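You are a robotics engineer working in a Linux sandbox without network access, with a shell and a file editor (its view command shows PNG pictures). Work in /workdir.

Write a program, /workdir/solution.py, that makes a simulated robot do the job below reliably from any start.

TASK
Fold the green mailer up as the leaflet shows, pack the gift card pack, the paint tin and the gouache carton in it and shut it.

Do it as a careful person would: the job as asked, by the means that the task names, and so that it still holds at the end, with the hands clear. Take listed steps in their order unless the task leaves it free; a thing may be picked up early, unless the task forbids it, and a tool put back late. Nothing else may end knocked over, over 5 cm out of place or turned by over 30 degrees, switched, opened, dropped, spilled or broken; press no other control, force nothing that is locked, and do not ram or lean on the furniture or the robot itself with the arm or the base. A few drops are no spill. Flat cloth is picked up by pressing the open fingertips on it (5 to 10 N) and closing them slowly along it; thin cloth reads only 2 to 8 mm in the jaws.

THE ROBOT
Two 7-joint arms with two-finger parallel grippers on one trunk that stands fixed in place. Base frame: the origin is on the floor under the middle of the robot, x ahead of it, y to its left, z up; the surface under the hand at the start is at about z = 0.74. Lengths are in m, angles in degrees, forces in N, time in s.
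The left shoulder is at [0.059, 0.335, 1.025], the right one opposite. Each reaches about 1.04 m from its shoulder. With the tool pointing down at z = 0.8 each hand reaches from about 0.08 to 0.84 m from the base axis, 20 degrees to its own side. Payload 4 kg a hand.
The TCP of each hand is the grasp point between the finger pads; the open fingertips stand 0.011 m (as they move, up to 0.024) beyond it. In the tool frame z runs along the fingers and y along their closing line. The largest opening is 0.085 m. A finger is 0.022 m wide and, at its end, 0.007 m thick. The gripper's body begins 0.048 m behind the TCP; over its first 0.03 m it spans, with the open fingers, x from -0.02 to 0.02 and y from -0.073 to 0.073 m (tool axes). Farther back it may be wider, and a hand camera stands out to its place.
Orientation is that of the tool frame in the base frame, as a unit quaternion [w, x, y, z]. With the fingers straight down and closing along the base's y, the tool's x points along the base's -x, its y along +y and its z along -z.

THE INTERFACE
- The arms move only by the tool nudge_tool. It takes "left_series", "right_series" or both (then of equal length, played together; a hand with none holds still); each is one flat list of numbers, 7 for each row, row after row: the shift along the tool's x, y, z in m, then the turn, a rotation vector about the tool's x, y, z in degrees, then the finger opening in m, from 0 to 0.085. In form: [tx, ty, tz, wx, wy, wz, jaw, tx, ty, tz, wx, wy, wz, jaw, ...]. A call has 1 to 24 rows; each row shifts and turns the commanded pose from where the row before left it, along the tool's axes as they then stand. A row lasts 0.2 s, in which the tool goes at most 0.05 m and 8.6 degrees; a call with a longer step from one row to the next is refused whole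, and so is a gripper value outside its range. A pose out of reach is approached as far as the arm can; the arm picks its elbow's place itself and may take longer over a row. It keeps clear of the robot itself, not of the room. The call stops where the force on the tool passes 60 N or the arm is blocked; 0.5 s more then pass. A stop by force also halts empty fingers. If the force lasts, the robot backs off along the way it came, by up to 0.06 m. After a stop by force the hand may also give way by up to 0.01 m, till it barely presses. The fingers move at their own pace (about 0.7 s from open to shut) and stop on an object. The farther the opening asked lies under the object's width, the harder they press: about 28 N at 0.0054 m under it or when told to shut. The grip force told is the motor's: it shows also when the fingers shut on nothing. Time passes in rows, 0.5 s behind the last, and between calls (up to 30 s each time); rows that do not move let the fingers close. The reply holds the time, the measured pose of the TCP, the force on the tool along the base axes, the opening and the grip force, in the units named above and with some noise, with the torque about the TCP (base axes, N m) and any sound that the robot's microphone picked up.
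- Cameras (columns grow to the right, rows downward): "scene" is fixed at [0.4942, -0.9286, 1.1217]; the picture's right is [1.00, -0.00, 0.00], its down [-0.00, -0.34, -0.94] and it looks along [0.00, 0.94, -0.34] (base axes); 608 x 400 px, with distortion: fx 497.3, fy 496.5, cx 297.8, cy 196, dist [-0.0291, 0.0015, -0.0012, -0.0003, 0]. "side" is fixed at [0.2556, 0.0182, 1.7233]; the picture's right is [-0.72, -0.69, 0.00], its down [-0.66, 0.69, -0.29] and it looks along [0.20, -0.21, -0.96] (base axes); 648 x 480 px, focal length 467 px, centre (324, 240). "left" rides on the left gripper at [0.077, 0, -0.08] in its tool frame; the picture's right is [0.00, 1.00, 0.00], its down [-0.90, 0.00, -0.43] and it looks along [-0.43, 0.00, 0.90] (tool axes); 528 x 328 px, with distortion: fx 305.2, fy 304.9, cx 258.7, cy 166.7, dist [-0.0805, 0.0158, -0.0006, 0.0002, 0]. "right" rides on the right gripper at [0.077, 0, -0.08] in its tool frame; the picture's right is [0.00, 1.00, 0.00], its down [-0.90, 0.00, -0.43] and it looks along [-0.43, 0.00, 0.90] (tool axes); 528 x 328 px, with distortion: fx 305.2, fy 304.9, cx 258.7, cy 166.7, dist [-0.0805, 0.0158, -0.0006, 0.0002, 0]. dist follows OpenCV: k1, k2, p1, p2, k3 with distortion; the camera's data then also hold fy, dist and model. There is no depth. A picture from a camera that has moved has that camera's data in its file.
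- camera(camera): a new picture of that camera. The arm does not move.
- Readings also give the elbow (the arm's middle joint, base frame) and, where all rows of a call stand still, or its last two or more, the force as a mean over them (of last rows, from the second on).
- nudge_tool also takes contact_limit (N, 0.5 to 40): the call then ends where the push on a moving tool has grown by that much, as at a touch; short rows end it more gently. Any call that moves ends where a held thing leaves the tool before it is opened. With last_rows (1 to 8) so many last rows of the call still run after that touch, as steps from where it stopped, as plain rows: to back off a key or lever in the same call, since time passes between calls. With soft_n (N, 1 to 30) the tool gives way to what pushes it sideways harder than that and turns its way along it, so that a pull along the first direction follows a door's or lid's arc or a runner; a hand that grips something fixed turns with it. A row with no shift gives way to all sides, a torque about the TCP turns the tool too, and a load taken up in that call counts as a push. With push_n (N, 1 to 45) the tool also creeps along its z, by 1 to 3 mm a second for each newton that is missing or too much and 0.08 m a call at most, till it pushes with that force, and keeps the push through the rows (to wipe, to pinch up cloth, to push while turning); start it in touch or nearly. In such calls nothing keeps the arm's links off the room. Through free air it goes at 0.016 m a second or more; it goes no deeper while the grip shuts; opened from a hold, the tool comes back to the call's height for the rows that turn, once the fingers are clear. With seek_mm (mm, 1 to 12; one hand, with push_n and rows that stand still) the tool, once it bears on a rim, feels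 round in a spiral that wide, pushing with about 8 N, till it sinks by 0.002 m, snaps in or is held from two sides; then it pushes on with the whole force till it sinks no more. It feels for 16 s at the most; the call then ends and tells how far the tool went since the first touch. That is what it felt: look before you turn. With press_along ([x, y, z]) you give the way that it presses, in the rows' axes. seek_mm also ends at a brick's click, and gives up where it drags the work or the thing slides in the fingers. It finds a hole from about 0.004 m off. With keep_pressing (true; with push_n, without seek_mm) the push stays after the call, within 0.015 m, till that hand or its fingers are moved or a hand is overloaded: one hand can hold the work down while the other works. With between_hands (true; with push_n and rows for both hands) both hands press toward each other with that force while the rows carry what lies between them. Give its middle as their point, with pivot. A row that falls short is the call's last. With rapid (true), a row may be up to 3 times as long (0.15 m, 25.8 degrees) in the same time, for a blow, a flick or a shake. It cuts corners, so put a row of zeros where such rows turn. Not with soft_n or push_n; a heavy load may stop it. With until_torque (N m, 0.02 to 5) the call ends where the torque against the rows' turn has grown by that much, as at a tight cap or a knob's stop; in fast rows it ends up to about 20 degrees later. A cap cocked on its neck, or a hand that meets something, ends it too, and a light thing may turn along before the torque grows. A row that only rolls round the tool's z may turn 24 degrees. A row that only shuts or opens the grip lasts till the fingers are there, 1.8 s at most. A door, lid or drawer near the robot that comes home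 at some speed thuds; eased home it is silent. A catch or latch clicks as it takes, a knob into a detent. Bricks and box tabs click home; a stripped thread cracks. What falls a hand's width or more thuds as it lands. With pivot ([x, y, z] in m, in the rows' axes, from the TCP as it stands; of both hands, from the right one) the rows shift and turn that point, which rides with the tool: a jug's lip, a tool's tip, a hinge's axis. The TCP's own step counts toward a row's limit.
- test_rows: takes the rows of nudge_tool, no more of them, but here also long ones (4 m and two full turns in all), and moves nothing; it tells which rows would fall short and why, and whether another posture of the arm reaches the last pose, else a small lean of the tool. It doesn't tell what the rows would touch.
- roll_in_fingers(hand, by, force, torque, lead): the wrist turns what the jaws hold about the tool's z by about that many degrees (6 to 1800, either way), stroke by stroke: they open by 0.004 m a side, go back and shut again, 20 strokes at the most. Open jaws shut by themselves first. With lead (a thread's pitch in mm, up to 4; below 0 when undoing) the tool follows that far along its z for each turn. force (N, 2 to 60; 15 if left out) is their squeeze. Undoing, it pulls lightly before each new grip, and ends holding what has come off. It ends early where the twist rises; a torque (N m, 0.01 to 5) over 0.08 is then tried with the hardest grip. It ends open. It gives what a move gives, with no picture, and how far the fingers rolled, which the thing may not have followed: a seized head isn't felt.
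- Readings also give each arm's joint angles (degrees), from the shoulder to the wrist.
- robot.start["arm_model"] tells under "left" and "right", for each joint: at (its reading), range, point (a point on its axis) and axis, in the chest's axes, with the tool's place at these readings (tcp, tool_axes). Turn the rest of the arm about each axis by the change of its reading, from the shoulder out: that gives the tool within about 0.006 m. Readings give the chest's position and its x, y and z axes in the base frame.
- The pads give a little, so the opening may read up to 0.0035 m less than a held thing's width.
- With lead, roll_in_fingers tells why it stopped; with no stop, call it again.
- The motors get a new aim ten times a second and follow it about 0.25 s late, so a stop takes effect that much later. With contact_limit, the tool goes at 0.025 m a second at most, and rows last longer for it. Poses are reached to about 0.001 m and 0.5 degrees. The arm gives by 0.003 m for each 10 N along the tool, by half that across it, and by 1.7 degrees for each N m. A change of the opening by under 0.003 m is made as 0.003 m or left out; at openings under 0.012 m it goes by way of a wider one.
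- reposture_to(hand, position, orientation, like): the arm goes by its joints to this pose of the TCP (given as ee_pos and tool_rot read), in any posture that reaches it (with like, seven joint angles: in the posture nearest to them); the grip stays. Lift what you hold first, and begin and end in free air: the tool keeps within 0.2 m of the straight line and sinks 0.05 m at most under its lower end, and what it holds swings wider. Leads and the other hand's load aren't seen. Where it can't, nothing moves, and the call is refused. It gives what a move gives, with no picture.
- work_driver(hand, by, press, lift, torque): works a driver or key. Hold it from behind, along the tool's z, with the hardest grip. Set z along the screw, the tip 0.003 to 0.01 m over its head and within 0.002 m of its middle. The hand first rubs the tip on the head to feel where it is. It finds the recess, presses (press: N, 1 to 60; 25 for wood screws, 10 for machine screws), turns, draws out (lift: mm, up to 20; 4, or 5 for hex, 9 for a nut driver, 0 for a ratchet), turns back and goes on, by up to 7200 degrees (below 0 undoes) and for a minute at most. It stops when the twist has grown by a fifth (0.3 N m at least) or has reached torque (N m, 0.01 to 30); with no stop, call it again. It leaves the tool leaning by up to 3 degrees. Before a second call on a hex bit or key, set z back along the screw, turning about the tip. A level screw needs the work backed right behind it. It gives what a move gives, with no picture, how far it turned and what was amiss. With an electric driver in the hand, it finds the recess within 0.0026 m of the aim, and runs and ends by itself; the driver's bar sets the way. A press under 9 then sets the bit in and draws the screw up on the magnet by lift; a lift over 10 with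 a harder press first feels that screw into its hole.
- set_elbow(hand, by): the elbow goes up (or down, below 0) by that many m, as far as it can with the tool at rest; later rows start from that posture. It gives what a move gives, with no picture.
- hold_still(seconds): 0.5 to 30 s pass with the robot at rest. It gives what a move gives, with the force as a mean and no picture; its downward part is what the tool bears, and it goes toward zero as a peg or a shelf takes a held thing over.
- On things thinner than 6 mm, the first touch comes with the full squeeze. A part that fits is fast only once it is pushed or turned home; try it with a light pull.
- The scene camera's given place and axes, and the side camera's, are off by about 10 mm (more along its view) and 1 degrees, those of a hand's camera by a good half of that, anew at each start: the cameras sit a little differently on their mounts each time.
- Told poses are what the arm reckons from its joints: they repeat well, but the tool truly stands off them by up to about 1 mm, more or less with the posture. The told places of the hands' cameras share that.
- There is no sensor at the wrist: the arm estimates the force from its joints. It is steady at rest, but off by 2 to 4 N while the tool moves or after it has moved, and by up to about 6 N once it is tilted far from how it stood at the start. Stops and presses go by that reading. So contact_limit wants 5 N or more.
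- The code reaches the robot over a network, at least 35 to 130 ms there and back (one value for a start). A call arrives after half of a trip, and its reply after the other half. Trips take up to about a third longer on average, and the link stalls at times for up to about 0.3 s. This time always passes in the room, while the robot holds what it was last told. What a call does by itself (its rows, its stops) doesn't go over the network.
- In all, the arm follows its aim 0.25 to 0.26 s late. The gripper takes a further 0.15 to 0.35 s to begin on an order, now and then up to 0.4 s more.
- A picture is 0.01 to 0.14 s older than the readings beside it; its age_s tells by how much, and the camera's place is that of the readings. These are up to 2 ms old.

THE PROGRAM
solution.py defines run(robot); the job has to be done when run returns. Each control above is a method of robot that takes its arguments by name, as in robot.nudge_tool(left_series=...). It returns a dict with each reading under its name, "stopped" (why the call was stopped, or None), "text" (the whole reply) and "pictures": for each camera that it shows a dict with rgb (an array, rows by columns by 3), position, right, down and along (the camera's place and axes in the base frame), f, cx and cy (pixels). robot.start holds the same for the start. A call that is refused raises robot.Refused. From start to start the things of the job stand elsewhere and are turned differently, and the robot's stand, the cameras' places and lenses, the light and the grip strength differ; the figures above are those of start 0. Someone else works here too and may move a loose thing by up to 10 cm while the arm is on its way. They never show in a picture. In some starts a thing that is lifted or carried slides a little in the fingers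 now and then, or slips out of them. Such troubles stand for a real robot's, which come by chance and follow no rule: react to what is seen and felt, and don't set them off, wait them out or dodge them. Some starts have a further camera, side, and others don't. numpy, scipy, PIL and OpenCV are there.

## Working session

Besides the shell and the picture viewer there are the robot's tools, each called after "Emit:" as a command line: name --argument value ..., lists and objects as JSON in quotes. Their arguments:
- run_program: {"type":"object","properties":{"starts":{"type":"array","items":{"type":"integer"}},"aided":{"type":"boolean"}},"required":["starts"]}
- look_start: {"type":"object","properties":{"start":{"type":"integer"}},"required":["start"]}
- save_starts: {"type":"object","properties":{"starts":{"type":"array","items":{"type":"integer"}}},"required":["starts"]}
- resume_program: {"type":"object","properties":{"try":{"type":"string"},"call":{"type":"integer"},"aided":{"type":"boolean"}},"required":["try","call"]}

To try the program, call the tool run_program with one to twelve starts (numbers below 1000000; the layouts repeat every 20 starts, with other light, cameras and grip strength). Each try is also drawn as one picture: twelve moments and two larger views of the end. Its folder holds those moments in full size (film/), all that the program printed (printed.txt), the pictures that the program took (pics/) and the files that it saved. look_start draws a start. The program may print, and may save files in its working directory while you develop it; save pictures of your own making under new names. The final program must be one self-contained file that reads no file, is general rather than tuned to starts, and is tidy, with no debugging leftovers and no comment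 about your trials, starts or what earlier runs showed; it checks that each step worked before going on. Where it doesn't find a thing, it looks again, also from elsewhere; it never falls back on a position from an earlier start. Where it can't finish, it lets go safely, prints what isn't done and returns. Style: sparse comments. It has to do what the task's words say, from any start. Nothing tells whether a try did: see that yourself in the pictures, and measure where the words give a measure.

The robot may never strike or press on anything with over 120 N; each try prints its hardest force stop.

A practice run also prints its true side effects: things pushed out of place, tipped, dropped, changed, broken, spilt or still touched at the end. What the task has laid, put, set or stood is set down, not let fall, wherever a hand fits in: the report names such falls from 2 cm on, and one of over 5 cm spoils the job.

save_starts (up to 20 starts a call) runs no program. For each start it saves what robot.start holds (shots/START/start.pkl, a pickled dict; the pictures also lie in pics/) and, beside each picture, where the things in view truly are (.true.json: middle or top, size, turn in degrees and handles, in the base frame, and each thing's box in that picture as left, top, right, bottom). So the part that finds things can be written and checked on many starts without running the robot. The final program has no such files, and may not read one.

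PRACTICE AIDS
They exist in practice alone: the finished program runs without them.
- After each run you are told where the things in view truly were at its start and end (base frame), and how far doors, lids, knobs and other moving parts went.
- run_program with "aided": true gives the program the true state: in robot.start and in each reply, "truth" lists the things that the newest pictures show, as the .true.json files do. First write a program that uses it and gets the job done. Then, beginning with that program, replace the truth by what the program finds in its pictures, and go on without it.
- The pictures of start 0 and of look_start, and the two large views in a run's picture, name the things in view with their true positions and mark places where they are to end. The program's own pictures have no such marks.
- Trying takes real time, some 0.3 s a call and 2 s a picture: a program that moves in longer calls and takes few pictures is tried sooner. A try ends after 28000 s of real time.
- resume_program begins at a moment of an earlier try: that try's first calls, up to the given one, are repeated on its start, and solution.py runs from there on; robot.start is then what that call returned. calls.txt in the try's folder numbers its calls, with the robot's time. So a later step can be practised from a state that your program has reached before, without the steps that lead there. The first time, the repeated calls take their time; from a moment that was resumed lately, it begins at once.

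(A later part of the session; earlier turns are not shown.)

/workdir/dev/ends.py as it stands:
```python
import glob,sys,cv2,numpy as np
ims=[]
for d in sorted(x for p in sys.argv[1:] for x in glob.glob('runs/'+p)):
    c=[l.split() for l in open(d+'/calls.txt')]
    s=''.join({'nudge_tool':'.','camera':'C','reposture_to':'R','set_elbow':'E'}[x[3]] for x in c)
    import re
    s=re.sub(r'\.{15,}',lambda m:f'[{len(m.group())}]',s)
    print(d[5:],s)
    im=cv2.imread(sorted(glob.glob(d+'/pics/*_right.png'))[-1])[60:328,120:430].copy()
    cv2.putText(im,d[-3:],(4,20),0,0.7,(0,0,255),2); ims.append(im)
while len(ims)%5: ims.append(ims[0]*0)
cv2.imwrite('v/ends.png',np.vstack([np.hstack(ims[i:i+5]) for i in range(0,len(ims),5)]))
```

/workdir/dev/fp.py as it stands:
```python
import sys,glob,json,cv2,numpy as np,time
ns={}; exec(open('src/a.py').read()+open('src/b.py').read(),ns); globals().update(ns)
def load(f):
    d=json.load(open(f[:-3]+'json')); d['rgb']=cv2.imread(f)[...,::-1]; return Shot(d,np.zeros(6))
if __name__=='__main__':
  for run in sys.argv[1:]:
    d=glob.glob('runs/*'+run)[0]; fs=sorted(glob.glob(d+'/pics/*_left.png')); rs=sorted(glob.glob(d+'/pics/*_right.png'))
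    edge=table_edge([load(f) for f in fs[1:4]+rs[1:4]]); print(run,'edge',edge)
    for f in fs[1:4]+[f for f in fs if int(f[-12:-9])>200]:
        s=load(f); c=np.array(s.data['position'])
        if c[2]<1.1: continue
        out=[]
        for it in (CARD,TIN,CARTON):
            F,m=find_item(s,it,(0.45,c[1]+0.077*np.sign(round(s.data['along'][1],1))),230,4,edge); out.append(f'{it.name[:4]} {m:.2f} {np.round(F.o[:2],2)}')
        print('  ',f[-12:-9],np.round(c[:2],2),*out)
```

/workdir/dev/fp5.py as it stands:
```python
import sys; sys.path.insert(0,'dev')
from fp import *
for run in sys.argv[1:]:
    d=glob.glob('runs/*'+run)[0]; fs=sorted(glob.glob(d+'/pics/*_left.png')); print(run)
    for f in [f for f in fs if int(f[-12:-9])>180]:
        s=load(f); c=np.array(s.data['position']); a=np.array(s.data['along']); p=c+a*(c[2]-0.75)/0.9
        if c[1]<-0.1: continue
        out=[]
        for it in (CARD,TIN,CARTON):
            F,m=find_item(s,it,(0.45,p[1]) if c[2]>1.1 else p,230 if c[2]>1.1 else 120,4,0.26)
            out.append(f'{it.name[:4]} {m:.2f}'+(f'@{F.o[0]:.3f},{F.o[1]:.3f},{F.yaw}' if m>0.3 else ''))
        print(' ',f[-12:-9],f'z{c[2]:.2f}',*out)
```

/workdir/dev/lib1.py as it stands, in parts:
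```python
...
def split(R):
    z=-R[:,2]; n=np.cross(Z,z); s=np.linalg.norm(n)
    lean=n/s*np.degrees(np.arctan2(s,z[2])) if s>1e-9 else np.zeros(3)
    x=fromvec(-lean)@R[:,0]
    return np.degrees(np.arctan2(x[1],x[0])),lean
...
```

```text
truly, parts that move: green mailer right back ear turns from 90 (shut) to 0 (open) degrees: 0 at the start, -76.2 to 152.3 on the way, 89.5 at the end; green mailer back wall turns from 90 (shut) to 0 (open) degrees: -0 at the start, -0 to 161.8 on the way, 91.1 at the end; green mailer right outer wall turns from 90 (shut) to 0 (open) degrees: -0 at the start, -0 to 90.4 on the way, 89.6 at the end; green mailer right lid wing turns from 90 (shut) to 0 (open) degrees: 0 at the start, 0 to 172 on the way, 97.7 at the end; green mailer right wall top turns from 90 (shut) to 0 (open) degrees: 0 at the start, 0 to 99.2 on the way, 92.2 at the end; green mailer lid turns from 90 (shut) to 0 (open) degrees: -0 at the start, -59.9 to 91.4 on the way, 91.4 at the end; green mailer right inner wall turns from 90 (shut) to 0 (open) degrees: 0 at the start, 0 to 109.6 on the way, 87.2 at the end; green mailer right front ear turns from 90 (shut) to 0 (open) degrees: -0 at the start, -0 to 160.7 on the way, 89.5 at the end
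The mailer is folded, packed and shut.

start 265: the program ran to its end; ended at 577 s after 317 calls; force stops 0; side effects: none; picture: runs/095_start265/film.png
truly, at the start (base frame, m): green mailer middle [0.522, -0.192, 0.741], turned -134.0 degrees; gift card pack middle [0.507, 0.229, 0.752], turned -81.0 degrees; green mailer inside top [0.525, -0.194, 0.743], turned -134.0 degrees; paint tin middle [0.418, 0.212, 0.752], turned -76.0 degrees; gouache carton middle [0.588, 0.245, 0.753], turned -77.0 degrees; goods tray middle [0.502, 0.228, 0.745], turned -79.0 degrees; green mailer right outer wall middle [0.44, -0.278, 0.741], turned to -0.0 degrees (shut 90.0, open 0.0); green mailer back wall middle [0.585, -0.251, 0.741], turned to -0.0 degrees (shut 90.0, open 0.0); green mailer front wall middle [0.461, -0.133, 0.741], turned to 0.0 degrees (shut 90.0, open 0.0); green mailer right back ear middle [0.508, -0.328, 0.741], turned to 0.0 degrees (shut 90.0, open 0.0); green mailer right front ear middle [0.387, -0.212, 0.741], turned to -0.0 degrees (shut 90.0, open 0.0); green mailer right wall top middle [0.416, -0.304, 0.741], turned to 0.0 degrees (shut 90.0, open 0.0); green mailer right inner wall middle [0.392, -0.329, 0.741], turned to 0.0 degrees (shut 90.0, open 0.0); green mailer left outer wall middle [0.605, -0.105, 0.741], turned to -0.0 degrees (shut 90.0, open 0.0); green mailer left back ear middle [0.658, -0.171, 0.741], turned to 0.0 degrees (shut 90.0, open 0.0); green mailer left front ear middle [0.536, -0.055, 0.741], turned to -0.0 degrees (shut 90.0, open 0.0)
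truly, at the end (base frame, m): green mailer middle [0.421, -0.212, 0.741], turned -90.0 degrees; gift card pack middle [0.426, 0.182, 0.763], turned -111.0 degrees; green mailer inside top [0.425, -0.212, 0.743], turned -90.0 degrees; paint tin middle [0.378, 0.233, 0.752], turned -84.0 degrees; gouache carton middle [0.576, 0.248, 0.753], turned -78.0 degrees; goods tray middle [0.49, 0.232, 0.745], turned -80.0 degrees; green mailer right lid wing middle [0.48, -0.286, 0.862], turned to 97.9 degrees (shut 90.0, open 0.0); green mailer right wall top middle [0.42, -0.297, 0.804], turned to 91.9 degrees (shut 90.0, open 0.0); green mailer right front ear middle [0.39, -0.297, 0.772], turned to 89.5 degrees (shut 90.0, open 0.0); green mailer tuck flap middle [0.516, -0.212, 0.922], turned to 49.6 degrees (shut 90.0, open 0.0); green mailer right outer wall middle [0.42, -0.3, 0.773], turned to 89.6 degrees (shut 90.0, open 0.0); green mailer right inner wall middle [0.42, -0.293, 0.773], turned to 87.5 degrees (shut 90.0, open 0.0); green mailer right back ear middle [0.45, -0.297, 0.771], turned to 89.5 degrees (shut 90.0, open 0.0); green mailer lid middle [0.5, -0.212, 0.85], turned to -29.9 degrees (shut 90.0, open 0.0); green mailer front wall middle [0.367, -0.212, 0.773], turned to 90.0 degrees (shut 90.0, open 0.0); green mailer back wall middle [0.475, -0.212, 0.773], turned to 90.4 degrees (shut 90.0, open 0.0)
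truly, parts that move: green mailer right outer wall turns from 90 (shut) to 0 (open) degrees: -0 at the start, -0 to 90.4 on the way, 89.6 at the end; green mailer back wall turns from 90 (shut) to 0 (open) degrees: -0 at the start, -0 to 162.2 on the way, 90.4 at the end; green mailer front wall turns from 90 (shut) to 0 (open) degrees: 0 at the start, 0 to 104.7 on the way, 90 at the end; green mailer right back ear turns from 90 (shut) to 0 (open) degrees: 0 at the start, -77.4 to 155.6 on the way, 89.5 at the end; green mailer right front ear turns from 90 (shut) to 0 (open) degrees: -0 at the start, -0 to 154.6 on the way, 89.5 at the end; green mailer right wall top turns from 90 (shut) to 0 (open) degrees: 0 at the start, 0 to 99.1 on the way, 91.9 at the end; green mailer right inner wall turns from 90 (shut) to 0 (open) degrees: 0 at the start, 0 to 110.2 on the way, 87.5 at the end; green mailer left outer wall turns from 90 (shut) to 0 (open) degrees: -0 at the start, -0 to 90.4 on the way, 89.6 at the end
Stopped, as the gift card pack could not be picked up. Not done: pack the goods; shut the lid

start 160: the program ran to its end; ended at 575 s after 316 calls; force stops 0; side effects: none; picture: runs/095_start160/film.png
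truly, at the start (base frame, m): green mailer middle [0.42, -0.192, 0.741], turned -130.0 degrees; gift card pack middle [0.451, 0.144, 0.752], turned -82.0 degrees; green mailer inside top [0.423, -0.194, 0.743], turned -130.0 degrees; paint tin middle [0.362, 0.129, 0.752], turned -77.0 degrees; gouache carton middle [0.533, 0.159, 0.753], turned -78.0 degrees; green mailer back wall middle [0.485, -0.247, 0.741], turned to -0.0 degrees (shut 90.0, open 0.0); green mailer left back ear middle [0.554, -0.163, 0.741], turned to 0.0 degrees (shut 90.0, open 0.0); green mailer lid middle [0.549, -0.301, 0.741], turned to -0.0 degrees (shut 90.0, open 0.0); green mailer left outer wall middle [0.497, -0.1, 0.741], turned to -0.0 degrees (shut 90.0, open 0.0); green mailer left lid wing middle [0.614, -0.224, 0.741], turned to 0.0 degrees (shut 90.0, open 0.0); green mailer left wall top middle [0.519, -0.073, 0.741], turned to 0.0 degrees (shut 90.0, open 0.0); green mailer right back ear middle [0.414, -0.329, 0.741], turned to 0.0 degrees (shut 90.0, open 0.0); green mailer front wall middle [0.355, -0.137, 0.741], turned to 0.0 degrees (shut 90.0, open 0.0); green mailer left inner wall middle [0.542, -0.047, 0.741], turned to 0.0 degrees (shut 90.0, open 0.0); green mailer right lid wing middle [0.485, -0.378, 0.741], turned to 0.0 degrees (shut 90.0, open 0.0); green mailer left front ear middle [0.425, -0.054, 0.741], turned to -0.0 degrees (shut 90.0, open 0.0)
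truly, at the end (base frame, m): green mailer middle [0.42, -0.21, 0.741], turned -90.0 degrees; gift card pack middle [0.418, -0.232, 0.751], turned -179.0 degrees; green mailer inside top [0.424, -0.21, 0.743], turned -90.0 degrees; paint tin middle [0.419, -0.238, 0.767], turned -180.0 degrees; gouache carton middle [0.42, -0.176, 0.752], turned -180.0 degrees; green mailer left wall top middle [0.419, -0.125, 0.804], turned to 91.8 degrees (shut 90.0, open 0.0); green mailer left outer wall middle [0.419, -0.122, 0.773], turned to 89.6 degrees (shut 90.0, open 0.0); green mailer left lid wing middle [0.421, -0.137, 0.779], turned to 98.1 degrees (shut 90.0, open 0.0); green mailer left inner wall middle [0.419, -0.129, 0.773], turned to 87.5 degrees (shut 90.0, open 0.0); green mailer left front ear middle [0.389, -0.126, 0.772], turned to 89.5 degrees (shut 90.0, open 0.0); green mailer left back ear middle [0.449, -0.125, 0.771], turned to 89.5 degrees (shut 90.0, open 0.0); green mailer right wall top middle [0.42, -0.296, 0.804], turned to 92.8 degrees (shut 90.0, open 0.0); green mailer right front ear middle [0.39, -0.296, 0.772], turned to 89.5 degrees (shut 90.0, open 0.0); green mailer right outer wall middle [0.42, -0.299, 0.773], turned to 89.6 degrees (shut 90.0, open 0.0); green mailer right lid wing middle [0.422, -0.284, 0.779], turned to 97.5 degrees (shut 90.0, open 0.0); green mailer right inner wall middle [0.42, -0.292, 0.773], turned to 86.6 degrees (shut 90.0, open 0.0)
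truly, parts that move: green mailer back wall turns from 90 (shut) to 0 (open) degrees: -0 at the start, -0 to 162.1 on the way, 91.1 at the end; green mailer left back ear turns from 90 (shut) to 0 (open) degrees: 0 at the start, -77.2 to 156.2 on the way, 89.5 at the end; green mailer lid turns from 90 (shut) to 0 (open) degrees: -0 at the start, -60.1 to 91.5 on the way, 91.4 at the end; green mailer left outer wall turns from 90 (shut) to 0 (open) degrees: -0 at the start, -0 to 90.4 on the way, 89.6 at the end; green mailer left lid wing turns from 90 (shut) to 0 (open) degrees: 0 at the start, 0 to 171.4 on the way, 98.1 at the end; green mailer left wall top turns from 90 (shut) to 0 (open) degrees: 0 at the start, 0 to 99.6 on the way, 91.8 at the end; green mailer right back ear turns from 90 (shut) to 0 (open) degrees: 0 at the start, -77.2 to 155.4 on the way, 89.5 at the end; green mailer front wall turns from 90 (shut) to 0 (open) degrees: 0 at the start, 0 to 105.1 on the way, 89.3 at the end
The mailer is folded, packed and shut.

start 161: the program ran to its end; ended at 566 s after 315 calls; force stops 0; side effects: none; picture: runs/095_start161/film.png
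truly, at the start (base frame, m): green mailer middle [0.475, -0.233, 0.741], turned -41.0 degrees; gift card pack middle [0.485, 0.167, 0.752], turned -80.0 degrees; green mailer inside top [0.478, -0.23, 0.743], turned -41.0 degrees; paint tin middle [0.397, 0.149, 0.752], turned -75.0 degrees; gouache carton middle [0.566, 0.184, 0.753], turned -76.0 degrees; goods tray middle [0.48, 0.166, 0.745], turned -78.0 degrees; green mailer left lid wing middle [0.512, -0.04, 0.741], turned to 0.0 degrees (shut 90.0, open 0.0); green mailer tuck flap middle [0.64, -0.046, 0.741], turned to -0.0 degrees (shut 90.0, open 0.0); green mailer front wall middle [0.419, -0.297, 0.741], turned to 0.0 degrees (shut 90.0, open 0.0); green mailer right front ear middle [0.501, -0.368, 0.741], turned to -0.0 degrees (shut 90.0, open 0.0); green mailer right outer wall middle [0.565, -0.313, 0.741], turned to -0.0 degrees (shut 90.0, open 0.0); green mailer left back ear middle [0.449, -0.098, 0.741], turned to 0.0 degrees (shut 90.0, open 0.0); green mailer lid middle [0.587, -0.106, 0.741], turned to -0.0 degrees (shut 90.0, open 0.0); green mailer back wall middle [0.531, -0.169, 0.741], turned to -0.0 degrees (shut 90.0, open 0.0); green mailer right wall top middle [0.591, -0.336, 0.741], turned to 0.0 degrees (shut 90.0, open 0.0); green mailer left front ear middle [0.338, -0.225, 0.741], turned to -0.0 degrees (shut 90.0, open 0.0)
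truly, at the end (base frame, m): green mailer middle [0.419, -0.209, 0.741], turned -90.0 degrees; gift card pack middle [0.421, -0.232, 0.751], turned 180.0 degrees; green mailer inside top [0.423, -0.208, 0.743], turned -90.0 degrees; paint tin middle [0.422, -0.238, 0.767], turned -180.0 degrees; gouache carton middle [0.423, -0.175, 0.752], turned 180.0 degrees; green mailer left wall top middle [0.419, -0.123, 0.804], turned to 91.7 degrees (shut 90.0, open 0.0); green mailer left outer wall middle [0.419, -0.12, 0.773], turned to 89.6 degrees (shut 90.0, open 0.0); green mailer left lid wing middle [0.42, -0.135, 0.779], turned to 97.9 degrees (shut 90.0, open 0.0); green mailer left inner wall middle [0.419, -0.127, 0.773], turned to 87.6 degrees (shut 90.0, open 0.0); green mailer left front ear middle [0.388, -0.124, 0.772], turned to 89.5 degrees (shut 90.0, open 0.0); green mailer right wall top middle [0.419, -0.294, 0.804], turned to 92.6 degrees (shut 90.0, open 0.0); green mailer left back ear middle [0.448, -0.123, 0.771], turned to 89.5 degrees (shut 90.0, open 0.0); green mailer right front ear middle [0.389, -0.294, 0.772], turned to 89.5 degrees (shut 90.0, open 0.0); green mailer right outer wall middle [0.419, -0.297, 0.773], turned to 89.6 degrees (shut 90.0, open 0.0); green mailer right lid wing middle [0.421, -0.283, 0.779], turned to 97.4 degrees (shut 90.0, open 0.0); green mailer right inner wall middle [0.419, -0.29, 0.773], turned to 86.7 degrees (shut 90.0, open 0.0)
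truly, parts that move: green mailer left lid wing turns from 90 (shut) to 0 (open) degrees: 0 at the start, 0 to 170.9 on the way, 97.9 at the end; green mailer tuck flap turns from 90 (shut) to 0 (open) degrees: -0 at the start, -0.8 to 115.7 on the way, 88.3 at the end; green mailer front wall turns from 90 (shut) to 0 (open) degrees: 0 at the start, 0 to 105.1 on the way, 89.2 at the end; green mailer right front ear turns from 90 (shut) to 0 (open) degrees: -0 at the start, -0 to 157.4 on the way, 89.5 at the end; green mailer right outer wall turns from 90 (shut) to 0 (open) degrees: -0 at the start, -0 to 90.4 on the way, 89.6 at the end; green mailer left back ear turns from 90 (shut) to 0 (open) degrees: 0 at the start, -76.4 to 156 on the way, 89.5 at the end; green mailer lid turns from 90 (shut) to 0 (open) degrees: -0 at the start, -59.5 to 91.3 on the way, 91.3 at the end; green mailer back wall turns from 90 (shut) to 0 (open) degrees: -0 at the start, -0 to 161.9 on the way, 91.2 at the end
The mailer is folded, packed and shut.

start 162: the program ran to its end; ended at 544 s after 302 calls; force stops 0; side effects: none; picture: runs/095_start162/film.png
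truly, at the start (base frame, m): green mailer middle [0.355, -0.181, 0.741], turned -97.0 degrees; gift card pack middle [0.396, 0.165, 0.752], turned -93.0 degrees; green mailer inside top [0.359, -0.181, 0.743], turned -97.0 degrees; paint tin middle [0.306, 0.166, 0.752], turned -88.0 degrees; gouache carton middle [0.479, 0.163, 0.753], turned -89.0 degrees; green mailer right lid wing middle [0.511, -0.302, 0.741], turned to 0.0 degrees (shut 90.0, open 0.0); green mailer right back ear middle [0.425, -0.299, 0.741], turned to 0.0 degrees (shut 90.0, open 0.0); green mailer back wall middle [0.44, -0.192, 0.741], turned to -0.0 degrees (shut 90.0, open 0.0); green mailer lid middle [0.523, -0.203, 0.741], turned to -0.0 degrees (shut 90.0, open 0.0); green mailer right outer wall middle [0.34, -0.3, 0.741], turned to -0.0 degrees (shut 90.0, open 0.0); green mailer tuck flap middle [0.603, -0.213, 0.741], turned to -0.0 degrees (shut 90.0, open 0.0); goods tray middle [0.391, 0.165, 0.745], turned -91.0 degrees; green mailer right wall top middle [0.336, -0.334, 0.741], turned to 0.0 degrees (shut 90.0, open 0.0); green mailer right inner wall middle [0.331, -0.368, 0.741], turned to 0.0 degrees (shut 90.0, open 0.0); green mailer left lid wing middle [0.536, -0.103, 0.741], turned to 0.0 degrees (shut 90.0, open 0.0); green mailer left back ear middle [0.453, -0.084, 0.741], turned to 0.0 degrees (shut 90.0, open 0.0)
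truly, at the end (base frame, m): green mailer middle [0.419, -0.209, 0.741], turned -90.0 degrees; gift card pack middle [0.42, -0.233, 0.751], turned 179.0 degrees; green mailer inside top [0.423, -0.209, 0.743], turned -90.0 degrees; paint tin middle [0.419, -0.239, 0.767], turned 179.0 degrees; gouache carton middle [0.421, -0.174, 0.752], turned 179.0 degrees; green mailer left wall top middle [0.419, -0.123, 0.804], turned to 91.6 degrees (shut 90.0, open 0.0); green mailer left outer wall middle [0.419, -0.12, 0.773], turned to 89.6 degrees (shut 90.0, open 0.0); green mailer left lid wing middle [0.42, -0.134, 0.779], turned to 96.2 degrees (shut 90.0, open 0.0); green mailer left inner wall middle [0.419, -0.127, 0.773], turned to 87.7 degrees (shut 90.0, open 0.0); green mailer left front ear middle [0.389, -0.123, 0.772], turned to 89.5 degrees (shut 90.0, open 0.0); green mailer right wall top middle [0.418, -0.294, 0.804], turned to 92.4 degrees (shut 90.0, open 0.0); green mailer left back ear middle [0.449, -0.124, 0.771], turned to 89.5 degrees (shut 90.0, open 0.0); green mailer right front ear middle [0.387, -0.294, 0.772], turned to 89.5 degrees (shut 90.0, open 0.0); green mailer right outer wall middle [0.418, -0.297, 0.773], turned to 89.6 degrees (shut 90.0, open 0.0); green mailer right lid wing middle [0.419, -0.282, 0.779], turned to 97.9 degrees (shut 90.0, open 0.0); green mailer right inner wall middle [0.418, -0.29, 0.773], turned to 86.9 degrees (shut 90.0, open 0.0)
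truly, parts that move: green mailer right lid wing turns from 90 (shut) to 0 (open) degrees: 0 at the start, 0 to 172 on the way, 97.9 at the end; green mailer right back ear turns from 90 (shut) to 0 (open) degrees: 0 at the start, -77 to 155.8 on the way, 89.5 at the end; green mailer back wall turns from 90 (shut) to 0 (open) degrees: -0 at the start, -0 to 162.1 on the way, 91.1 at the end; green mailer lid turns from 90 (shut) to 0 (open) degrees: -0 at the start, -59.9 to 91.3 on the way, 91.3 at the end; green mailer right outer wall turns from 90 (shut) to 0 (open) degrees: -0 at the start, -0 to 90.4 on the way, 89.6 at the end; green mailer tuck flap turns from 90 (shut) to 0 (open) degrees: -0 at the start, -0.4 to 115.3 on the way, 88.3 at the end; green mailer right wall top turns from 90 (shut) to 0 (open) degrees: 0 at the start, 0 to 99 on the way, 92.4 at the end; green mailer right inner wall turns from 90 (shut) to 0 (open) degrees: 0 at the start, 0 to 110.3 on the way, 86.9 at the end
The mailer is folded, packed and shut.

start 163: the program ran to its end; ended at 577 s after 304 calls; force stops 0; side effects: none; picture: runs/095_start163/film.png
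truly, at the start (base frame, m): green mailer middle [0.411, -0.177, 0.741], turned -102.0 degrees; gift card pack middle [0.469, 0.169, 0.752], turned -89.0 degrees; green mailer inside top [0.415, -0.178, 0.743], turned -102.0 degrees; paint tin middle [0.379, 0.165, 0.752], turned -84.0 degrees; gouache carton middle [0.552, 0.173, 0.753], turned -85.0 degrees; goods tray middle [0.464, 0.169, 0.745], turned -87.0 degrees; green mailer back wall middle [0.494, -0.195, 0.741], turned to -0.0 degrees (shut 90.0, open 0.0); green mailer right back ear middle [0.47, -0.301, 0.741], turned to 0.0 degrees (shut 90.0, open 0.0); green mailer lid middle [0.576, -0.213, 0.741], turned to -0.0 degrees (shut 90.0, open 0.0); green mailer right lid wing middle [0.556, -0.311, 0.741], turned to 0.0 degrees (shut 90.0, open 0.0); green mailer right outer wall middle [0.386, -0.295, 0.741], turned to -0.0 degrees (shut 90.0, open 0.0); green mailer right wall top middle [0.378, -0.329, 0.741], turned to 0.0 degrees (shut 90.0, open 0.0); green mailer left inner wall middle [0.45, 0.008, 0.741], turned to 0.0 degrees (shut 90.0, open 0.0); green mailer left back ear middle [0.516, -0.089, 0.741], turned to 0.0 degrees (shut 90.0, open 0.0); green mailer right inner wall middle [0.371, -0.362, 0.741], turned to 0.0 degrees (shut 90.0, open 0.0); green mailer tuck flap middle [0.655, -0.23, 0.741], turned to -0.0 degrees (shut 90.0, open 0.0)
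truly, at the end (base frame, m): green mailer middle [0.42, -0.206, 0.741], turned -90.0 degrees; gift card pack middle [0.419, -0.23, 0.751], turned 179.0 degrees; green mailer inside top [0.424, -0.206, 0.743], turned -90.0 degrees; paint tin middle [0.421, -0.236, 0.767], turned -180.0 degrees; gouache carton middle [0.42, -0.172, 0.752], turned 180.0 degrees; green mailer left wall top middle [0.42, -0.121, 0.804], turned to 90.6 degrees (shut 90.0, open 0.0); green mailer left outer wall middle [0.42, -0.117, 0.773], turned to 89.6 degrees (shut 90.0, open 0.0); green mailer left lid wing middle [0.422, -0.132, 0.779], turned to 98.3 degrees (shut 90.0, open 0.0); green mailer left inner wall middle [0.42, -0.125, 0.773], turned to 88.7 degrees (shut 90.0, open 0.0); green mailer left front ear middle [0.39, -0.121, 0.772], turned to 89.5 degrees (shut 90.0, open 0.0); green mailer right wall top middle [0.42, -0.291, 0.804], turned to 92.8 degrees (shut 90.0, open 0.0); green mailer left back ear middle [0.45, -0.121, 0.771], turned to 89.5 degrees (shut 90.0, open 0.0); green mailer right front ear middle [0.389, -0.291, 0.772], turned to 89.5 degrees (shut 90.0, open 0.0); green mailer right outer wall middle [0.42, -0.294, 0.773], turned to 89.6 degrees (shut 90.0, open 0.0); green mailer right lid wing middle [0.421, -0.28, 0.779], turned to 96.6 degrees (shut 90.0, open 0.0); green mailer right inner wall middle [0.42, -0.287, 0.773], turned to 86.5 degrees (shut 90.0, open 0.0)
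truly, parts that move: green mailer back wall turns from 90 (shut) to 0 (open) degrees: -0 at the start, -0 to 161.8 on the way, 91 at the end; green mailer right back ear turns from 90 (shut) to 0 (open) degrees: 0 at the start, -76.3 to 157.1 on the way, 89.5 at the end; green mailer lid turns from 90 (shut) to 0 (open) degrees: -0 at the start, -59.4 to 91.5 on the way, 91.5 at the end; green mailer right lid wing turns from 90 (shut) to 0 (open) degrees: 0 at the start, 0 to 168.8 on the way, 96.6 at the end; green mailer right outer wall turns from 90 (shut) to 0 (open) degrees: -0 at the start, -0 to 90.4 on the way, 89.6 at the end; green mailer right wall top turns from 90 (shut) to 0 (open) degrees: 0 at the start, 0 to 99.1 on the way, 92.8 at the end; green mailer left inner wall turns from 90 (shut) to 0 (open) degrees: 0 at the start, 0 to 110.2 on the way, 88.7 at the end; green mailer left back ear turns from 90 (shut) to 0 (open) degrees: 0 at the start, -76.3 to 155.2 on the way, 89.5 at the end
The mailer is folded, packed and shut.

start 164: the program ran to its end; ended at 558 s after 305 calls; force stops 0; side effects: none; picture: runs/095_start164/film.png
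truly, at the start (base frame, m): green mailer middle [0.453, -0.18, 0.741], turned -98.0 degrees; gift card pack middle [0.484, 0.228, 0.752], turned -92.0 degrees; green mailer inside top [0.457, -0.181, 0.743], turned -98.0 degrees; paint tin middle [0.394, 0.227, 0.752], turned -87.0 degrees; gouache carton middle [0.567, 0.228, 0.753], turned -88.0 degrees; green mailer back wall middle [0.538, -0.192, 0.741], turned to -0.0 degrees (shut 90.0, open 0.0); goods tray middle [0.479, 0.228, 0.745], turned -90.0 degrees; green mailer right back ear middle [0.521, -0.3, 0.741], turned to 0.0 degrees (shut 90.0, open 0.0); green mailer lid middle [0.621, -0.204, 0.741], turned to -0.0 degrees (shut 90.0, open 0.0); green mailer left back ear middle [0.551, -0.084, 0.741], turned to 0.0 degrees (shut 90.0, open 0.0); green mailer right outer wall middle [0.437, -0.299, 0.741], turned to -0.0 degrees (shut 90.0, open 0.0); green mailer left outer wall middle [0.469, -0.061, 0.741], turned to -0.0 degrees (shut 90.0, open 0.0); green mailer front wall middle [0.369, -0.169, 0.741], turned to 0.0 degrees (shut 90.0, open 0.0); green mailer right lid wing middle [0.607, -0.303, 0.741], turned to 0.0 degrees (shut 90.0, open 0.0); green mailer left lid wing middle [0.635, -0.104, 0.741], turned to 0.0 degrees (shut 90.0, open 0.0); green mailer right wall top middle [0.432, -0.334, 0.741], turned to 0.0 degrees (shut 90.0, open 0.0)
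truly, at the end (base frame, m): green mailer middle [0.419, -0.209, 0.741], turned -90.0 degrees; gift card pack middle [0.425, -0.235, 0.751], turned 180.0 degrees; green mailer inside top [0.423, -0.209, 0.743], turned -90.0 degrees; paint tin middle [0.426, -0.243, 0.767], turned 179.0 degrees; gouache carton middle [0.425, -0.176, 0.752], turned -180.0 degrees; green mailer left wall top middle [0.419, -0.124, 0.805], turned to 88.5 degrees (shut 90.0, open 0.0); green mailer left outer wall middle [0.419, -0.12, 0.773], turned to 89.6 degrees (shut 90.0, open 0.0); green mailer left inner wall middle [0.419, -0.128, 0.774], turned to 90.9 degrees (shut 90.0, open 0.0); green mailer left lid wing middle [0.42, -0.135, 0.779], turned to 98.0 degrees (shut 90.0, open 0.0); green mailer left front ear middle [0.388, -0.124, 0.772], turned to 89.5 degrees (shut 90.0, open 0.0); green mailer right wall top middle [0.419, -0.294, 0.805], turned to 87.5 degrees (shut 90.0, open 0.0); green mailer left back ear middle [0.448, -0.124, 0.771], turned to 89.5 degrees (shut 90.0, open 0.0); green mailer right front ear middle [0.388, -0.294, 0.772], turned to 89.5 degrees (shut 90.0, open 0.0); green mailer right outer wall middle [0.419, -0.298, 0.773], turned to 89.6 degrees (shut 90.0, open 0.0); green mailer right lid wing middle [0.42, -0.283, 0.779], turned to 97.5 degrees (shut 90.0, open 0.0); green mailer right inner wall middle [0.419, -0.29, 0.774], turned to 91.8 degrees (shut 90.0, open 0.0)
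truly, parts that move: green mailer back wall turns from 90 (shut) to 0 (open) degrees: -0 at the start, -0 to 162.1 on the way, 91 at the end; green mailer right back ear turns from 90 (shut) to 0 (open) degrees: 0 at the start, -77.2 to 149.3 on the way, 89.5 at the end; green mailer lid turns from 90 (shut) to 0 (open) degrees: -0 at the start, -59.3 to 91.5 on the way, 91.4 at the end; green mailer left back ear turns from 90 (shut) to 0 (open) degrees: 0 at the start, -77.2 to 154.6 on the way, 89.5 at the end; green mailer right outer wall turns from 90 (shut) to 0 (open) degrees: -0 at the start, -0 to 90.4 on the way, 89.6 at the end; green mailer left outer wall turns from 90 (shut) to 0 (open) degrees: -0 at the start, -0 to 90.4 on the way, 89.6 at the end; green mailer front wall turns from 90 (shut) to 0 (open) degrees: 0 at the start, 0 to 104.7 on the way, 89.3 at the end; green mailer right lid wing turns from 90 (shut) to 0 (open) degrees: 0 at the start, 0 to 172 on the way, 97.5 at the end
The mailer is folded, packed and shut.

start 167: the program ran to its end; ended at 615 s after 340 calls; force stops 0; side effects: none; picture: runs/095_start167/film.png
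truly, at the start (base frame, m): green mailer middle [0.366, -0.242, 0.741], turned -91.0 degrees; gift card pack middle [0.443, 0.134, 0.752], turned -83.0 degrees; green mailer inside top [0.37, -0.242, 0.743], turned -91.0 degrees; paint tin middle [0.354, 0.119, 0.752], turned -78.0 degrees; gouache carton middle [0.525, 0.147, 0.753], turned -79.0 degrees; goods tray middle [0.438, 0.133, 0.745], turned -81.0 degrees; green mailer back wall middle [0.451, -0.243, 0.741], turned to -0.0 degrees (shut 90.0, open 0.0); green mailer lid middle [0.535, -0.244, 0.741], turned to -0.0 degrees (shut 90.0, open 0.0); green mailer right back ear middle [0.448, -0.352, 0.741], turned to 0.0 degrees (shut 90.0, open 0.0); green mailer right lid wing middle [0.534, -0.344, 0.741], turned to 0.0 degrees (shut 90.0, open 0.0); green mailer left back ear middle [0.451, -0.134, 0.741], turned to 0.0 degrees (shut 90.0, open 0.0); green mailer right outer wall middle [0.364, -0.362, 0.741], turned to -0.0 degrees (shut 90.0, open 0.0); green mailer left lid wing middle [0.537, -0.144, 0.741], turned to 0.0 degrees (shut 90.0, open 0.0); green mailer tuck flap middle [0.615, -0.245, 0.741], turned to -0.0 degrees (shut 90.0, open 0.0); green mailer right wall top middle [0.364, -0.397, 0.741], turned to 0.0 degrees (shut 90.0, open 0.0); green mailer left inner wall middle [0.368, -0.053, 0.741], turned to 0.0 degrees (shut 90.0, open 0.0)
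truly, at the end (base frame, m): green mailer middle [0.42, -0.208, 0.741], turned -90.0 degrees; gift card pack middle [0.42, -0.232, 0.751], turned 180.0 degrees; green mailer inside top [0.424, -0.208, 0.743], turned -90.0 degrees; paint tin middle [0.423, -0.239, 0.767], turned 179.0 degrees; gouache carton middle [0.424, -0.175, 0.752], turned -180.0 degrees; green mailer left wall top middle [0.42, -0.123, 0.804], turned to 91.7 degrees (shut 90.0, open 0.0); green mailer left outer wall middle [0.42, -0.12, 0.773], turned to 89.6 degrees (shut 90.0, open 0.0); green mailer left lid wing middle [0.421, -0.134, 0.779], turned to 97.7 degrees (shut 90.0, open 0.0); green mailer left inner wall middle [0.42, -0.127, 0.773], turned to 87.6 degrees (shut 90.0, open 0.0); green mailer left front ear middle [0.389, -0.123, 0.772], turned to 89.5 degrees (shut 90.0, open 0.0); green mailer left back ear middle [0.449, -0.123, 0.771], turned to 89.5 degrees (shut 90.0, open 0.0); green mailer right wall top middle [0.42, -0.294, 0.804], turned to 92.3 degrees (shut 90.0, open 0.0); green mailer right front ear middle [0.39, -0.294, 0.772], turned to 89.5 degrees (shut 90.0, open 0.0); green mailer right outer wall middle [0.42, -0.297, 0.773], turned to 89.6 degrees (shut 90.0, open 0.0); green mailer right lid wing middle [0.421, -0.282, 0.779], turned to 97.9 degrees (shut 90.0, open 0.0); green mailer right inner wall middle [0.42, -0.29, 0.773], turned to 87.1 degrees (shut 90.0, open 0.0)
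truly, parts that move: green mailer back wall turns from 90 (shut) to 0 (open) degrees: -0 at the start, -0 to 162 on the way, 91.1 at the end; green mailer lid turns from 90 (shut) to 0 (open) degrees: -0 at the start, -59.7 to 91.4 on the way, 91.4 at the end; green mailer right back ear turns from 90 (shut) to 0 (open) degrees: 0 at the start, -76.8 to 157.7 on the way, 89.5 at the end; green mailer right lid wing turns from 90 (shut) to 0 (open) degrees: 0 at the start, 0 to 172 on the way, 97.9 at the end; green mailer left back ear turns from 90 (shut) to 0 (open) degrees: 0 at the start, -76.8 to 156.9 on the way, 89.5 at the end; green mailer right outer wall turns from 90 (shut) to 0 (open) degrees: -0 at the start, -0 to 90.4 on the way, 89.6 at the end; green mailer left lid wing turns from 90 (shut) to 0 (open) degrees: 0 at the start, 0 to 172 on the way, 97.7 at the end; green mailer tuck flap turns from 90 (shut) to 0 (open) degrees: -0 at the start, -0.6 to 115.6 on the way, 88.2 at the end
The mailer is folded, packed and shut.

start 168: the program ran to its end; ended at 571 s after 309 calls; force stops 0; side effects: none; picture: runs/095_start168/film.png
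truly, at the start (base frame, m): green mailer middle [0.476, -0.147, 0.741], turned -61.0 degrees; gift card pack middle [0.527, 0.204, 0.752], turned -111.0 degrees; green mailer inside top [0.48, -0.145, 0.743], turned -61.0 degrees; paint tin middle [0.442, 0.233, 0.752], turned -106.0 degrees; gouache carton middle [0.606, 0.177, 0.753], turned -107.0 degrees; goods tray middle [0.523, 0.205, 0.745], turned -109.0 degrees; green mailer front wall middle [0.402, -0.189, 0.741], turned to 0.0 degrees (shut 90.0, open 0.0); green mailer left outer wall middle [0.418, -0.042, 0.741], turned to -0.0 degrees (shut 90.0, open 0.0); green mailer left front ear middle [0.35, -0.093, 0.741], turned to -0.0 degrees (shut 90.0, open 0.0); green mailer back wall middle [0.551, -0.106, 0.741], turned to -0.0 degrees (shut 90.0, open 0.0); green mailer left wall top middle [0.401, -0.012, 0.741], turned to 0.0 degrees (shut 90.0, open 0.0); green mailer left back ear middle [0.497, -0.011, 0.741], turned to 0.0 degrees (shut 90.0, open 0.0); green mailer left lid wing middle [0.576, 0.023, 0.741], turned to 0.0 degrees (shut 90.0, open 0.0); green mailer right front ear middle [0.456, -0.283, 0.741], turned to -0.0 degrees (shut 90.0, open 0.0); green mailer right outer wall middle [0.535, -0.252, 0.741], turned to -0.0 degrees (shut 90.0, open 0.0); green mailer left inner wall middle [0.384, 0.018, 0.741], turned to 0.0 degrees (shut 90.0, open 0.0)
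truly, at the end (base frame, m): green mailer middle [0.421, -0.207, 0.741], turned -90.0 degrees; gift card pack middle [0.421, -0.232, 0.751], turned -180.0 degrees; green mailer inside top [0.425, -0.207, 0.743], turned -90.0 degrees; paint tin middle [0.423, -0.237, 0.767], turned 179.0 degrees; gouache carton middle [0.422, -0.173, 0.752], turned 180.0 degrees; green mailer left wall top middle [0.421, -0.122, 0.804], turned to 91.7 degrees (shut 90.0, open 0.0); green mailer left outer wall middle [0.421, -0.119, 0.773], turned to 89.6 degrees (shut 90.0, open 0.0); green mailer left lid wing middle [0.422, -0.133, 0.779], turned to 95.8 degrees (shut 90.0, open 0.0); green mailer left inner wall middle [0.421, -0.126, 0.773], turned to 87.6 degrees (shut 90.0, open 0.0); green mailer left front ear middle [0.39, -0.122, 0.772], turned to 89.5 degrees (shut 90.0, open 0.0); green mailer right wall top middle [0.42, -0.292, 0.804], turned to 91.7 degrees (shut 90.0, open 0.0); green mailer left back ear middle [0.45, -0.122, 0.771], turned to 89.5 degrees (shut 90.0, open 0.0); green mailer right front ear middle [0.39, -0.292, 0.772], turned to 89.5 degrees (shut 90.0, open 0.0); green mailer right outer wall middle [0.42, -0.296, 0.773], turned to 89.6 degrees (shut 90.0, open 0.0); green mailer right lid wing middle [0.422, -0.282, 0.779], turned to 95.7 degrees (shut 90.0, open 0.0); green mailer right inner wall middle [0.42, -0.289, 0.773], turned to 87.7 degrees (shut 90.0, open 0.0)
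truly, parts that move: green mailer front wall turns from 90 (shut) to 0 (open) degrees: 0 at the start, 0 to 103.8 on the way, 89.3 at the end; green mailer left outer wall turns from 90 (shut) to 0 (open) degrees: -0 at the start, -0 to 90.4 on the way, 89.6 at the end; green mailer left front ear turns from 90 (shut) to 0 (open) degrees: -0 at the start, -0 to 156.8 on the way, 89.5 at the end; green mailer back wall turns from 90 (shut) to 0 (open) degrees: -0 at the start, -0 to 161.9 on the way, 91 at the end; green mailer left wall top turns from 90 (shut) to 0 (open) degrees: 0 at the start, 0 to 99.7 on the way, 91.7 at the end; green mailer left back ear turns from 90 (shut) to 0 (open) degrees: 0 at the start, -76.4 to 155.5 on the way, 89.5 at the end; green mailer left lid wing turns from 90 (shut) to 0 (open) degrees: 0 at the start, 0 to 169.6 on the way, 95.8 at the end; green mailer right front ear turns from 90 (shut) to 0 (open) degrees: -0 at the start, -0 to 154.3 on the way, 89.5 at the end
The mailer is folded, packed and shut.

start 169: the program ran to its end; ended at 592 s after 328 calls; force stops 0; side effects: none; picture: runs/095_start169/film.png
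truly, at the start (base frame, m): green mailer middle [0.4, -0.213, 0.741], turned -118.0 degrees; gift card pack middle [0.437, 0.161, 0.752], turned -78.0 degrees; green mailer inside top [0.404, -0.215, 0.743], turned -118.0 degrees; paint tin middle [0.35, 0.14, 0.752], turned -73.0 degrees; gouache carton middle [0.518, 0.181, 0.753], turned -74.0 degrees; green mailer back wall middle [0.476, -0.254, 0.741], turned to -0.0 degrees (shut 90.0, open 0.0); green mailer left back ear middle [0.526, -0.157, 0.741], turned to 0.0 degrees (shut 90.0, open 0.0); goods tray middle [0.433, 0.16, 0.745], turned -76.0 degrees; green mailer lid middle [0.55, -0.293, 0.741], turned to -0.0 degrees (shut 90.0, open 0.0); green mailer left lid wing middle [0.597, -0.205, 0.741], turned to 0.0 degrees (shut 90.0, open 0.0); green mailer left outer wall middle [0.457, -0.108, 0.741], turned to -0.0 degrees (shut 90.0, open 0.0); green mailer left wall top middle [0.473, -0.077, 0.741], turned to 0.0 degrees (shut 90.0, open 0.0); green mailer right back ear middle [0.424, -0.349, 0.741], turned to 0.0 degrees (shut 90.0, open 0.0); green mailer right lid wing middle [0.503, -0.382, 0.741], turned to 0.0 degrees (shut 90.0, open 0.0); green mailer tuck flap middle [0.621, -0.331, 0.741], turned to -0.0 degrees (shut 90.0, open 0.0); green mailer left inner wall middle [0.489, -0.047, 0.741], turned to 0.0 degrees (shut 90.0, open 0.0)
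truly, at the end (base frame, m): green mailer middle [0.419, -0.205, 0.741], turned -90.0 degrees; gift card pack middle [0.423, -0.232, 0.751], turned 180.0 degrees; green mailer inside top [0.423, -0.205, 0.743], turned -90.0 degrees; paint tin middle [0.423, -0.237, 0.767], turned -180.0 degrees; gouache carton middle [0.422, -0.172, 0.752], turned -180.0 degrees; green mailer left wall top middle [0.419, -0.12, 0.804], turned to 91.8 degrees (shut 90.0, open 0.0); green mailer left outer wall middle [0.419, -0.116, 0.773], turned to 89.6 degrees (shut 90.0, open 0.0); green mailer left lid wing middle [0.421, -0.13, 0.779], turned to 95.6 degrees (shut 90.0, open 0.0); green mailer left inner wall middle [0.419, -0.123, 0.773], turned to 87.6 degrees (shut 90.0, open 0.0); green mailer left front ear middle [0.389, -0.12, 0.772], turned to 89.5 degrees (shut 90.0, open 0.0); green mailer right wall top middle [0.419, -0.29, 0.804], turned to 91.8 degrees (shut 90.0, open 0.0); green mailer left back ear middle [0.449, -0.12, 0.771], turned to 89.5 degrees (shut 90.0, open 0.0); green mailer right front ear middle [0.388, -0.29, 0.772], turned to 89.5 degrees (shut 90.0, open 0.0); green mailer right outer wall middle [0.419, -0.293, 0.773], turned to 89.6 degrees (shut 90.0, open 0.0); green mailer right lid wing middle [0.42, -0.28, 0.779], turned to 95.5 degrees (shut 90.0, open 0.0); green mailer right inner wall middle [0.419, -0.286, 0.773], turned to 87.5 degrees (shut 90.0, open 0.0)
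truly, parts that move: green mailer back wall turns from 90 (shut) to 0 (open) degrees: -0 at the start, -0 to 162 on the way, 91 at the end; green mailer left back ear turns from 90 (shut) to 0 (open) degrees: 0 at the start, -76.8 to 157.7 on the way, 89.5 at the end; green mailer lid turns from 90 (shut) to 0 (open) degrees: -0 at the start, -59.7 to 91.5 on the way, 91.5 at the end; green mailer left lid wing turns from 90 (shut) to 0 (open) degrees: 0 at the start, 0 to 168.9 on the way, 95.6 at the end; green mailer left outer wall turns from 90 (shut) to 0 (open) degrees: -0 at the start, -0 to 90.4 on the way, 89.6 at the end; green mailer left wall top turns from 90 (shut) to 0 (open) degrees: 0 at the start, 0 to 99.5 on the way, 91.8 at the end; green mailer right back ear turns from 90 (shut) to 0 (open) degrees: 0 at the start, -76.8 to 155.5 on the way, 89.5 at the end; green mailer right lid wing turns from 90 (shut) to 0 (open) degrees: 0 at the start, 0 to 168.2 on the way, 95.5 at the end
The mailer is folded, packed and shut.
```

```bash
cd /workdir; python3 dev/ends.py '095*'; python3 dev/fp5.py 095_start265; ls runs/095_start265/pics | grep png | tail -24 | tr '\n' ' '
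python3 - <<'E'
import cv2,numpy as np,glob
fs=sorted(glob.glob('runs/095_start265/pics/*_left.png'))
fs=[f for f in fs if int(f.split('/')[-1][:3])>245]
print(len(fs))
ims=[]
for f in fs[:20]:
    im=cv2.resize(cv2.imread(f),None,fx=0.72,fy=0.72,interpolation=cv2.INTER_AREA); cv2.putText(im,f.split('/')[-1][:3],(4,20),0,0.6,(0,0,255),2); ims.append(im)
while len(ims)%4: ims.append(ims[0]*0)
cv2.imwrite('v/chk265.png',np.vstack([np.hstack(ims[i:i+4]) for i in range(0,len(ims),4)]))
E
```

```text
095_start160 RR.CC..CC..CC.CC.CC.....CC.CC.....CC..CC[27]C[143]C.CC.C...C.C.C....C.C.....C...C.C.C....C.C.....C...C.C.C....C.C.....C..C.C..C[21]CC...CC
095_start161 RR.CC..CC..CC.CC.CC......CC.CC.....CC..CC[27]C[141]C.CC.C...C.C.C....C.C.....C...C.C.C....C.C.....C...C.C.C....C.C.....C..C.C..C[21]CC...CC
095_start162 RR.CC..CC..CC.CC.CC.....CC..CC[27]C[139]C.CC.C...C.C.C....C.C.....C...C.C.C....C.C.....C...C.C.C....C.C.....C..C.C..C[21]CC...CC
095_start163 RR.CC..CC..CC.CC.CC.....CC..CC[27]C[142]C.CC.C...C.C.C....C.C.....C...C.C.C....C.C.....C...C.C.C....C.C.....C..C.C..C[20]CC...CC
095_start164 RR.CC..CC..CC.CC.CC.....CC..CC[27]C[142]C.CC.C...C.C.C....C.C.....C...C.C.C....C.C.....C...C.C.C....C.C.....C..C.C..C[21]CC...CC
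095_start167 RR.CC..CC..CC.CC.CC.....CC..CC[27]C[149]C.CC.C...C.C.C....C.C.....C...C.C..C..C.C..C..C..C..C..C..C..C.C....C.C.....C...C.C.C....C.C.....C..C.C..C[20]CC...CC
095_start168 RR.CC..CC..CC.CC.CC.....CC..CC[27]C[147]C.CC.C...C.C.C....C.C.....C...C.C.C....C.C.....C...C.C.C....C.C.....C..C.C..C[20]CC...CC
095_start169 RR.CC..CC..CC.CC.CC.....CC.CC.....CC.CC.....CC..CC[27]C[146]C.CC.C...C.C.C....C.C.....C...C.C.C....C.C.....C...C.C.C....C.C.....C..C.C..C[20]CC...CC
095_start207 RR.CC..CC..CC.CC.CC.....CC..CC[27]C[141]C.CC.C...C.C.C....C.C.....C...C.C.C....C.C.....C...C.C.C....C.C.....C..C.C..C[20]CC...CC
095_start235 RR.CC..CC..CC.CC.CC......CC.CC.....CC..CC[27]C[130]C.CC.C...C.C.C....C.C.....C...C.C.C....C.C.....C...C.C.C....C.C.....C..C.C..C[21]CC...CC
095_start258 RR.CC..CC..CC.CC.CC.....CC..CC[27]C[133]C.CC.C...C.C.C....C.C.....C...C.C.C....C.C..........C...C.C.C....C.C..........C..C.C..C[20]CC...CC
095_start265 RR.CC..CC..CC.CC.CC......CC.CC.....CC..CC[27]C[138]C.CC.C...C.C.C......C...C.C.C...C.C.......C.C.......C..C.C.......C.C...C.C...C.C...C.C...C.C...C.C...C.C......
095_start265
  248 z1.01 gift 0.62@0.302,-0.085,-182 pain 0.00 goua 0.13
  256 z1.13 gift 0.82@0.505,0.226,-80 pain 0.94@0.418,0.207,-76 goua 0.80@0.585,0.240,-78
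  258 z0.94 gift 0.90@0.506,0.226,-82 pain 0.94@0.421,0.209,-76 goua 0.76@0.586,0.241,-78
  260 z0.87 gift 0.91@0.507,0.226,-82 pain 0.83@0.421,0.208,-76 goua 0.63@0.583,0.236,-88
  272 z1.13 gift 0.83@0.471,0.163,-110 pain 0.81@0.418,0.208,-76 goua 0.78@0.583,0.239,-80
  274 z0.94 gift 0.89@0.471,0.164,-110 pain 0.90@0.417,0.206,-76 goua 0.47@0.571,0.251,-98
  276 z0.87 gift 0.78@0.472,0.168,-114 pain 0.52@0.418,0.201,-78 goua 0.12
  280 z0.94 gift 0.90@0.471,0.165,-110 pain 0.89@0.417,0.207,-76 goua 0.46@0.572,0.258,-100
  282 z0.87 gift 0.78@0.473,0.167,-110 pain 0.48@0.419,0.200,-78 goua 0.12
  291 z0.94 gift 0.92@0.473,0.166,-110 pain 0.90@0.417,0.206,-76 goua 0.50@0.572,0.250,-96
  293 z0.87 gift 0.87@0.473,0.168,-114 pain 0.58@0.419,0.201,-78 goua 0.12
  301 z0.94 gift 0.86@0.418,0.186,-114 pain 0.76@0.378,0.229,-84 goua 0.60@0.562,0.246,-92
  304 z0.94 gift 0.89@0.422,0.184,-114 pain 0.86@0.376,0.229,-84 goua 0.45@0.596,0.209,-176
  306 z0.87 gift 0.88@0.422,0.187,-120 pain 0.49@0.377,0.222,-84 goua 0.11
  315 z0.94 gift 0.91@0.426,0.185,-118 pain 0.86@0.376,0.228,-84 goua 0.39@0.597,0.209,-176
  317 z0.87 gift 0.88@0.426,0.186,-124 pain 0.62@0.376,0.222,-84 goua 0.11
  321 z0.94 gift 0.90@0.427,0.184,-118 pain 0.89@0.376,0.229,-84 goua 0.40@0.559,0.269,-116
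  323 z0.87 gift 0.88@0.426,0.186,-124 pain 0.59@0.377,0.222,-84 goua 0.11
  327 z0.94 gift 0.90@0.425,0.185,-118 pain 0.86@0.376,0.230,-84 goua 0.41@0.554,0.263,-128
  329 z0.87 gift 0.88@0.426,0.187,-124 pain 0.60@0.376,0.222,-84 goua 0.11
  334 z0.94 gift 0.90@0.426,0.185,-118 pain 0.88@0.375,0.230,-84 goua 0.41@0.552,0.260,-128
  336 z0.87 gift 0.88@0.426,0.186,-124 pain 0.60@0.377,0.222,-84 goua 0.10
  340 z0.94 gift 0.90@0.426,0.184,-118 pain 0.88@0.376,0.229,-84 goua 0.41@0.559,0.269,-132
  342 z0.87 gift 0.89@0.427,0.187,-122 pain 0.59@0.376,0.223,-84 goua 0.11
  346 z0.94 gift 0.90@0.426,0.185,-118 pain 0.88@0.375,0.230,-84 goua 0.41@0.554,0.263,-128
  348 z0.87 gift 0.88@0.426,0.186,-124 pain 0.60@0.377,0.222,-84 goua 0.11
  352 z0.94 gift 0.89@0.426,0.183,-118 pain 0.88@0.377,0.228,-84 goua 0.42@0.546,0.255,-134
  354 z0.87 gift 0.88@0.427,0.187,-122 pain 0.59@0.376,0.223,-84 goua 0.11
272_left.png 274_left.png 276_left.png 280_left.png 282_left.png 291_left.png 293_left.png 301_left.png 304_left.png 306_left.png 315_left.png 317_left.png 321_left.png 323_left.png 327_left.png 329_left.png 334_left.png 336_left.png 340_left.png 342_left.png 346_left.png 348_left.png 352_left.png 354_left.png 29
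```

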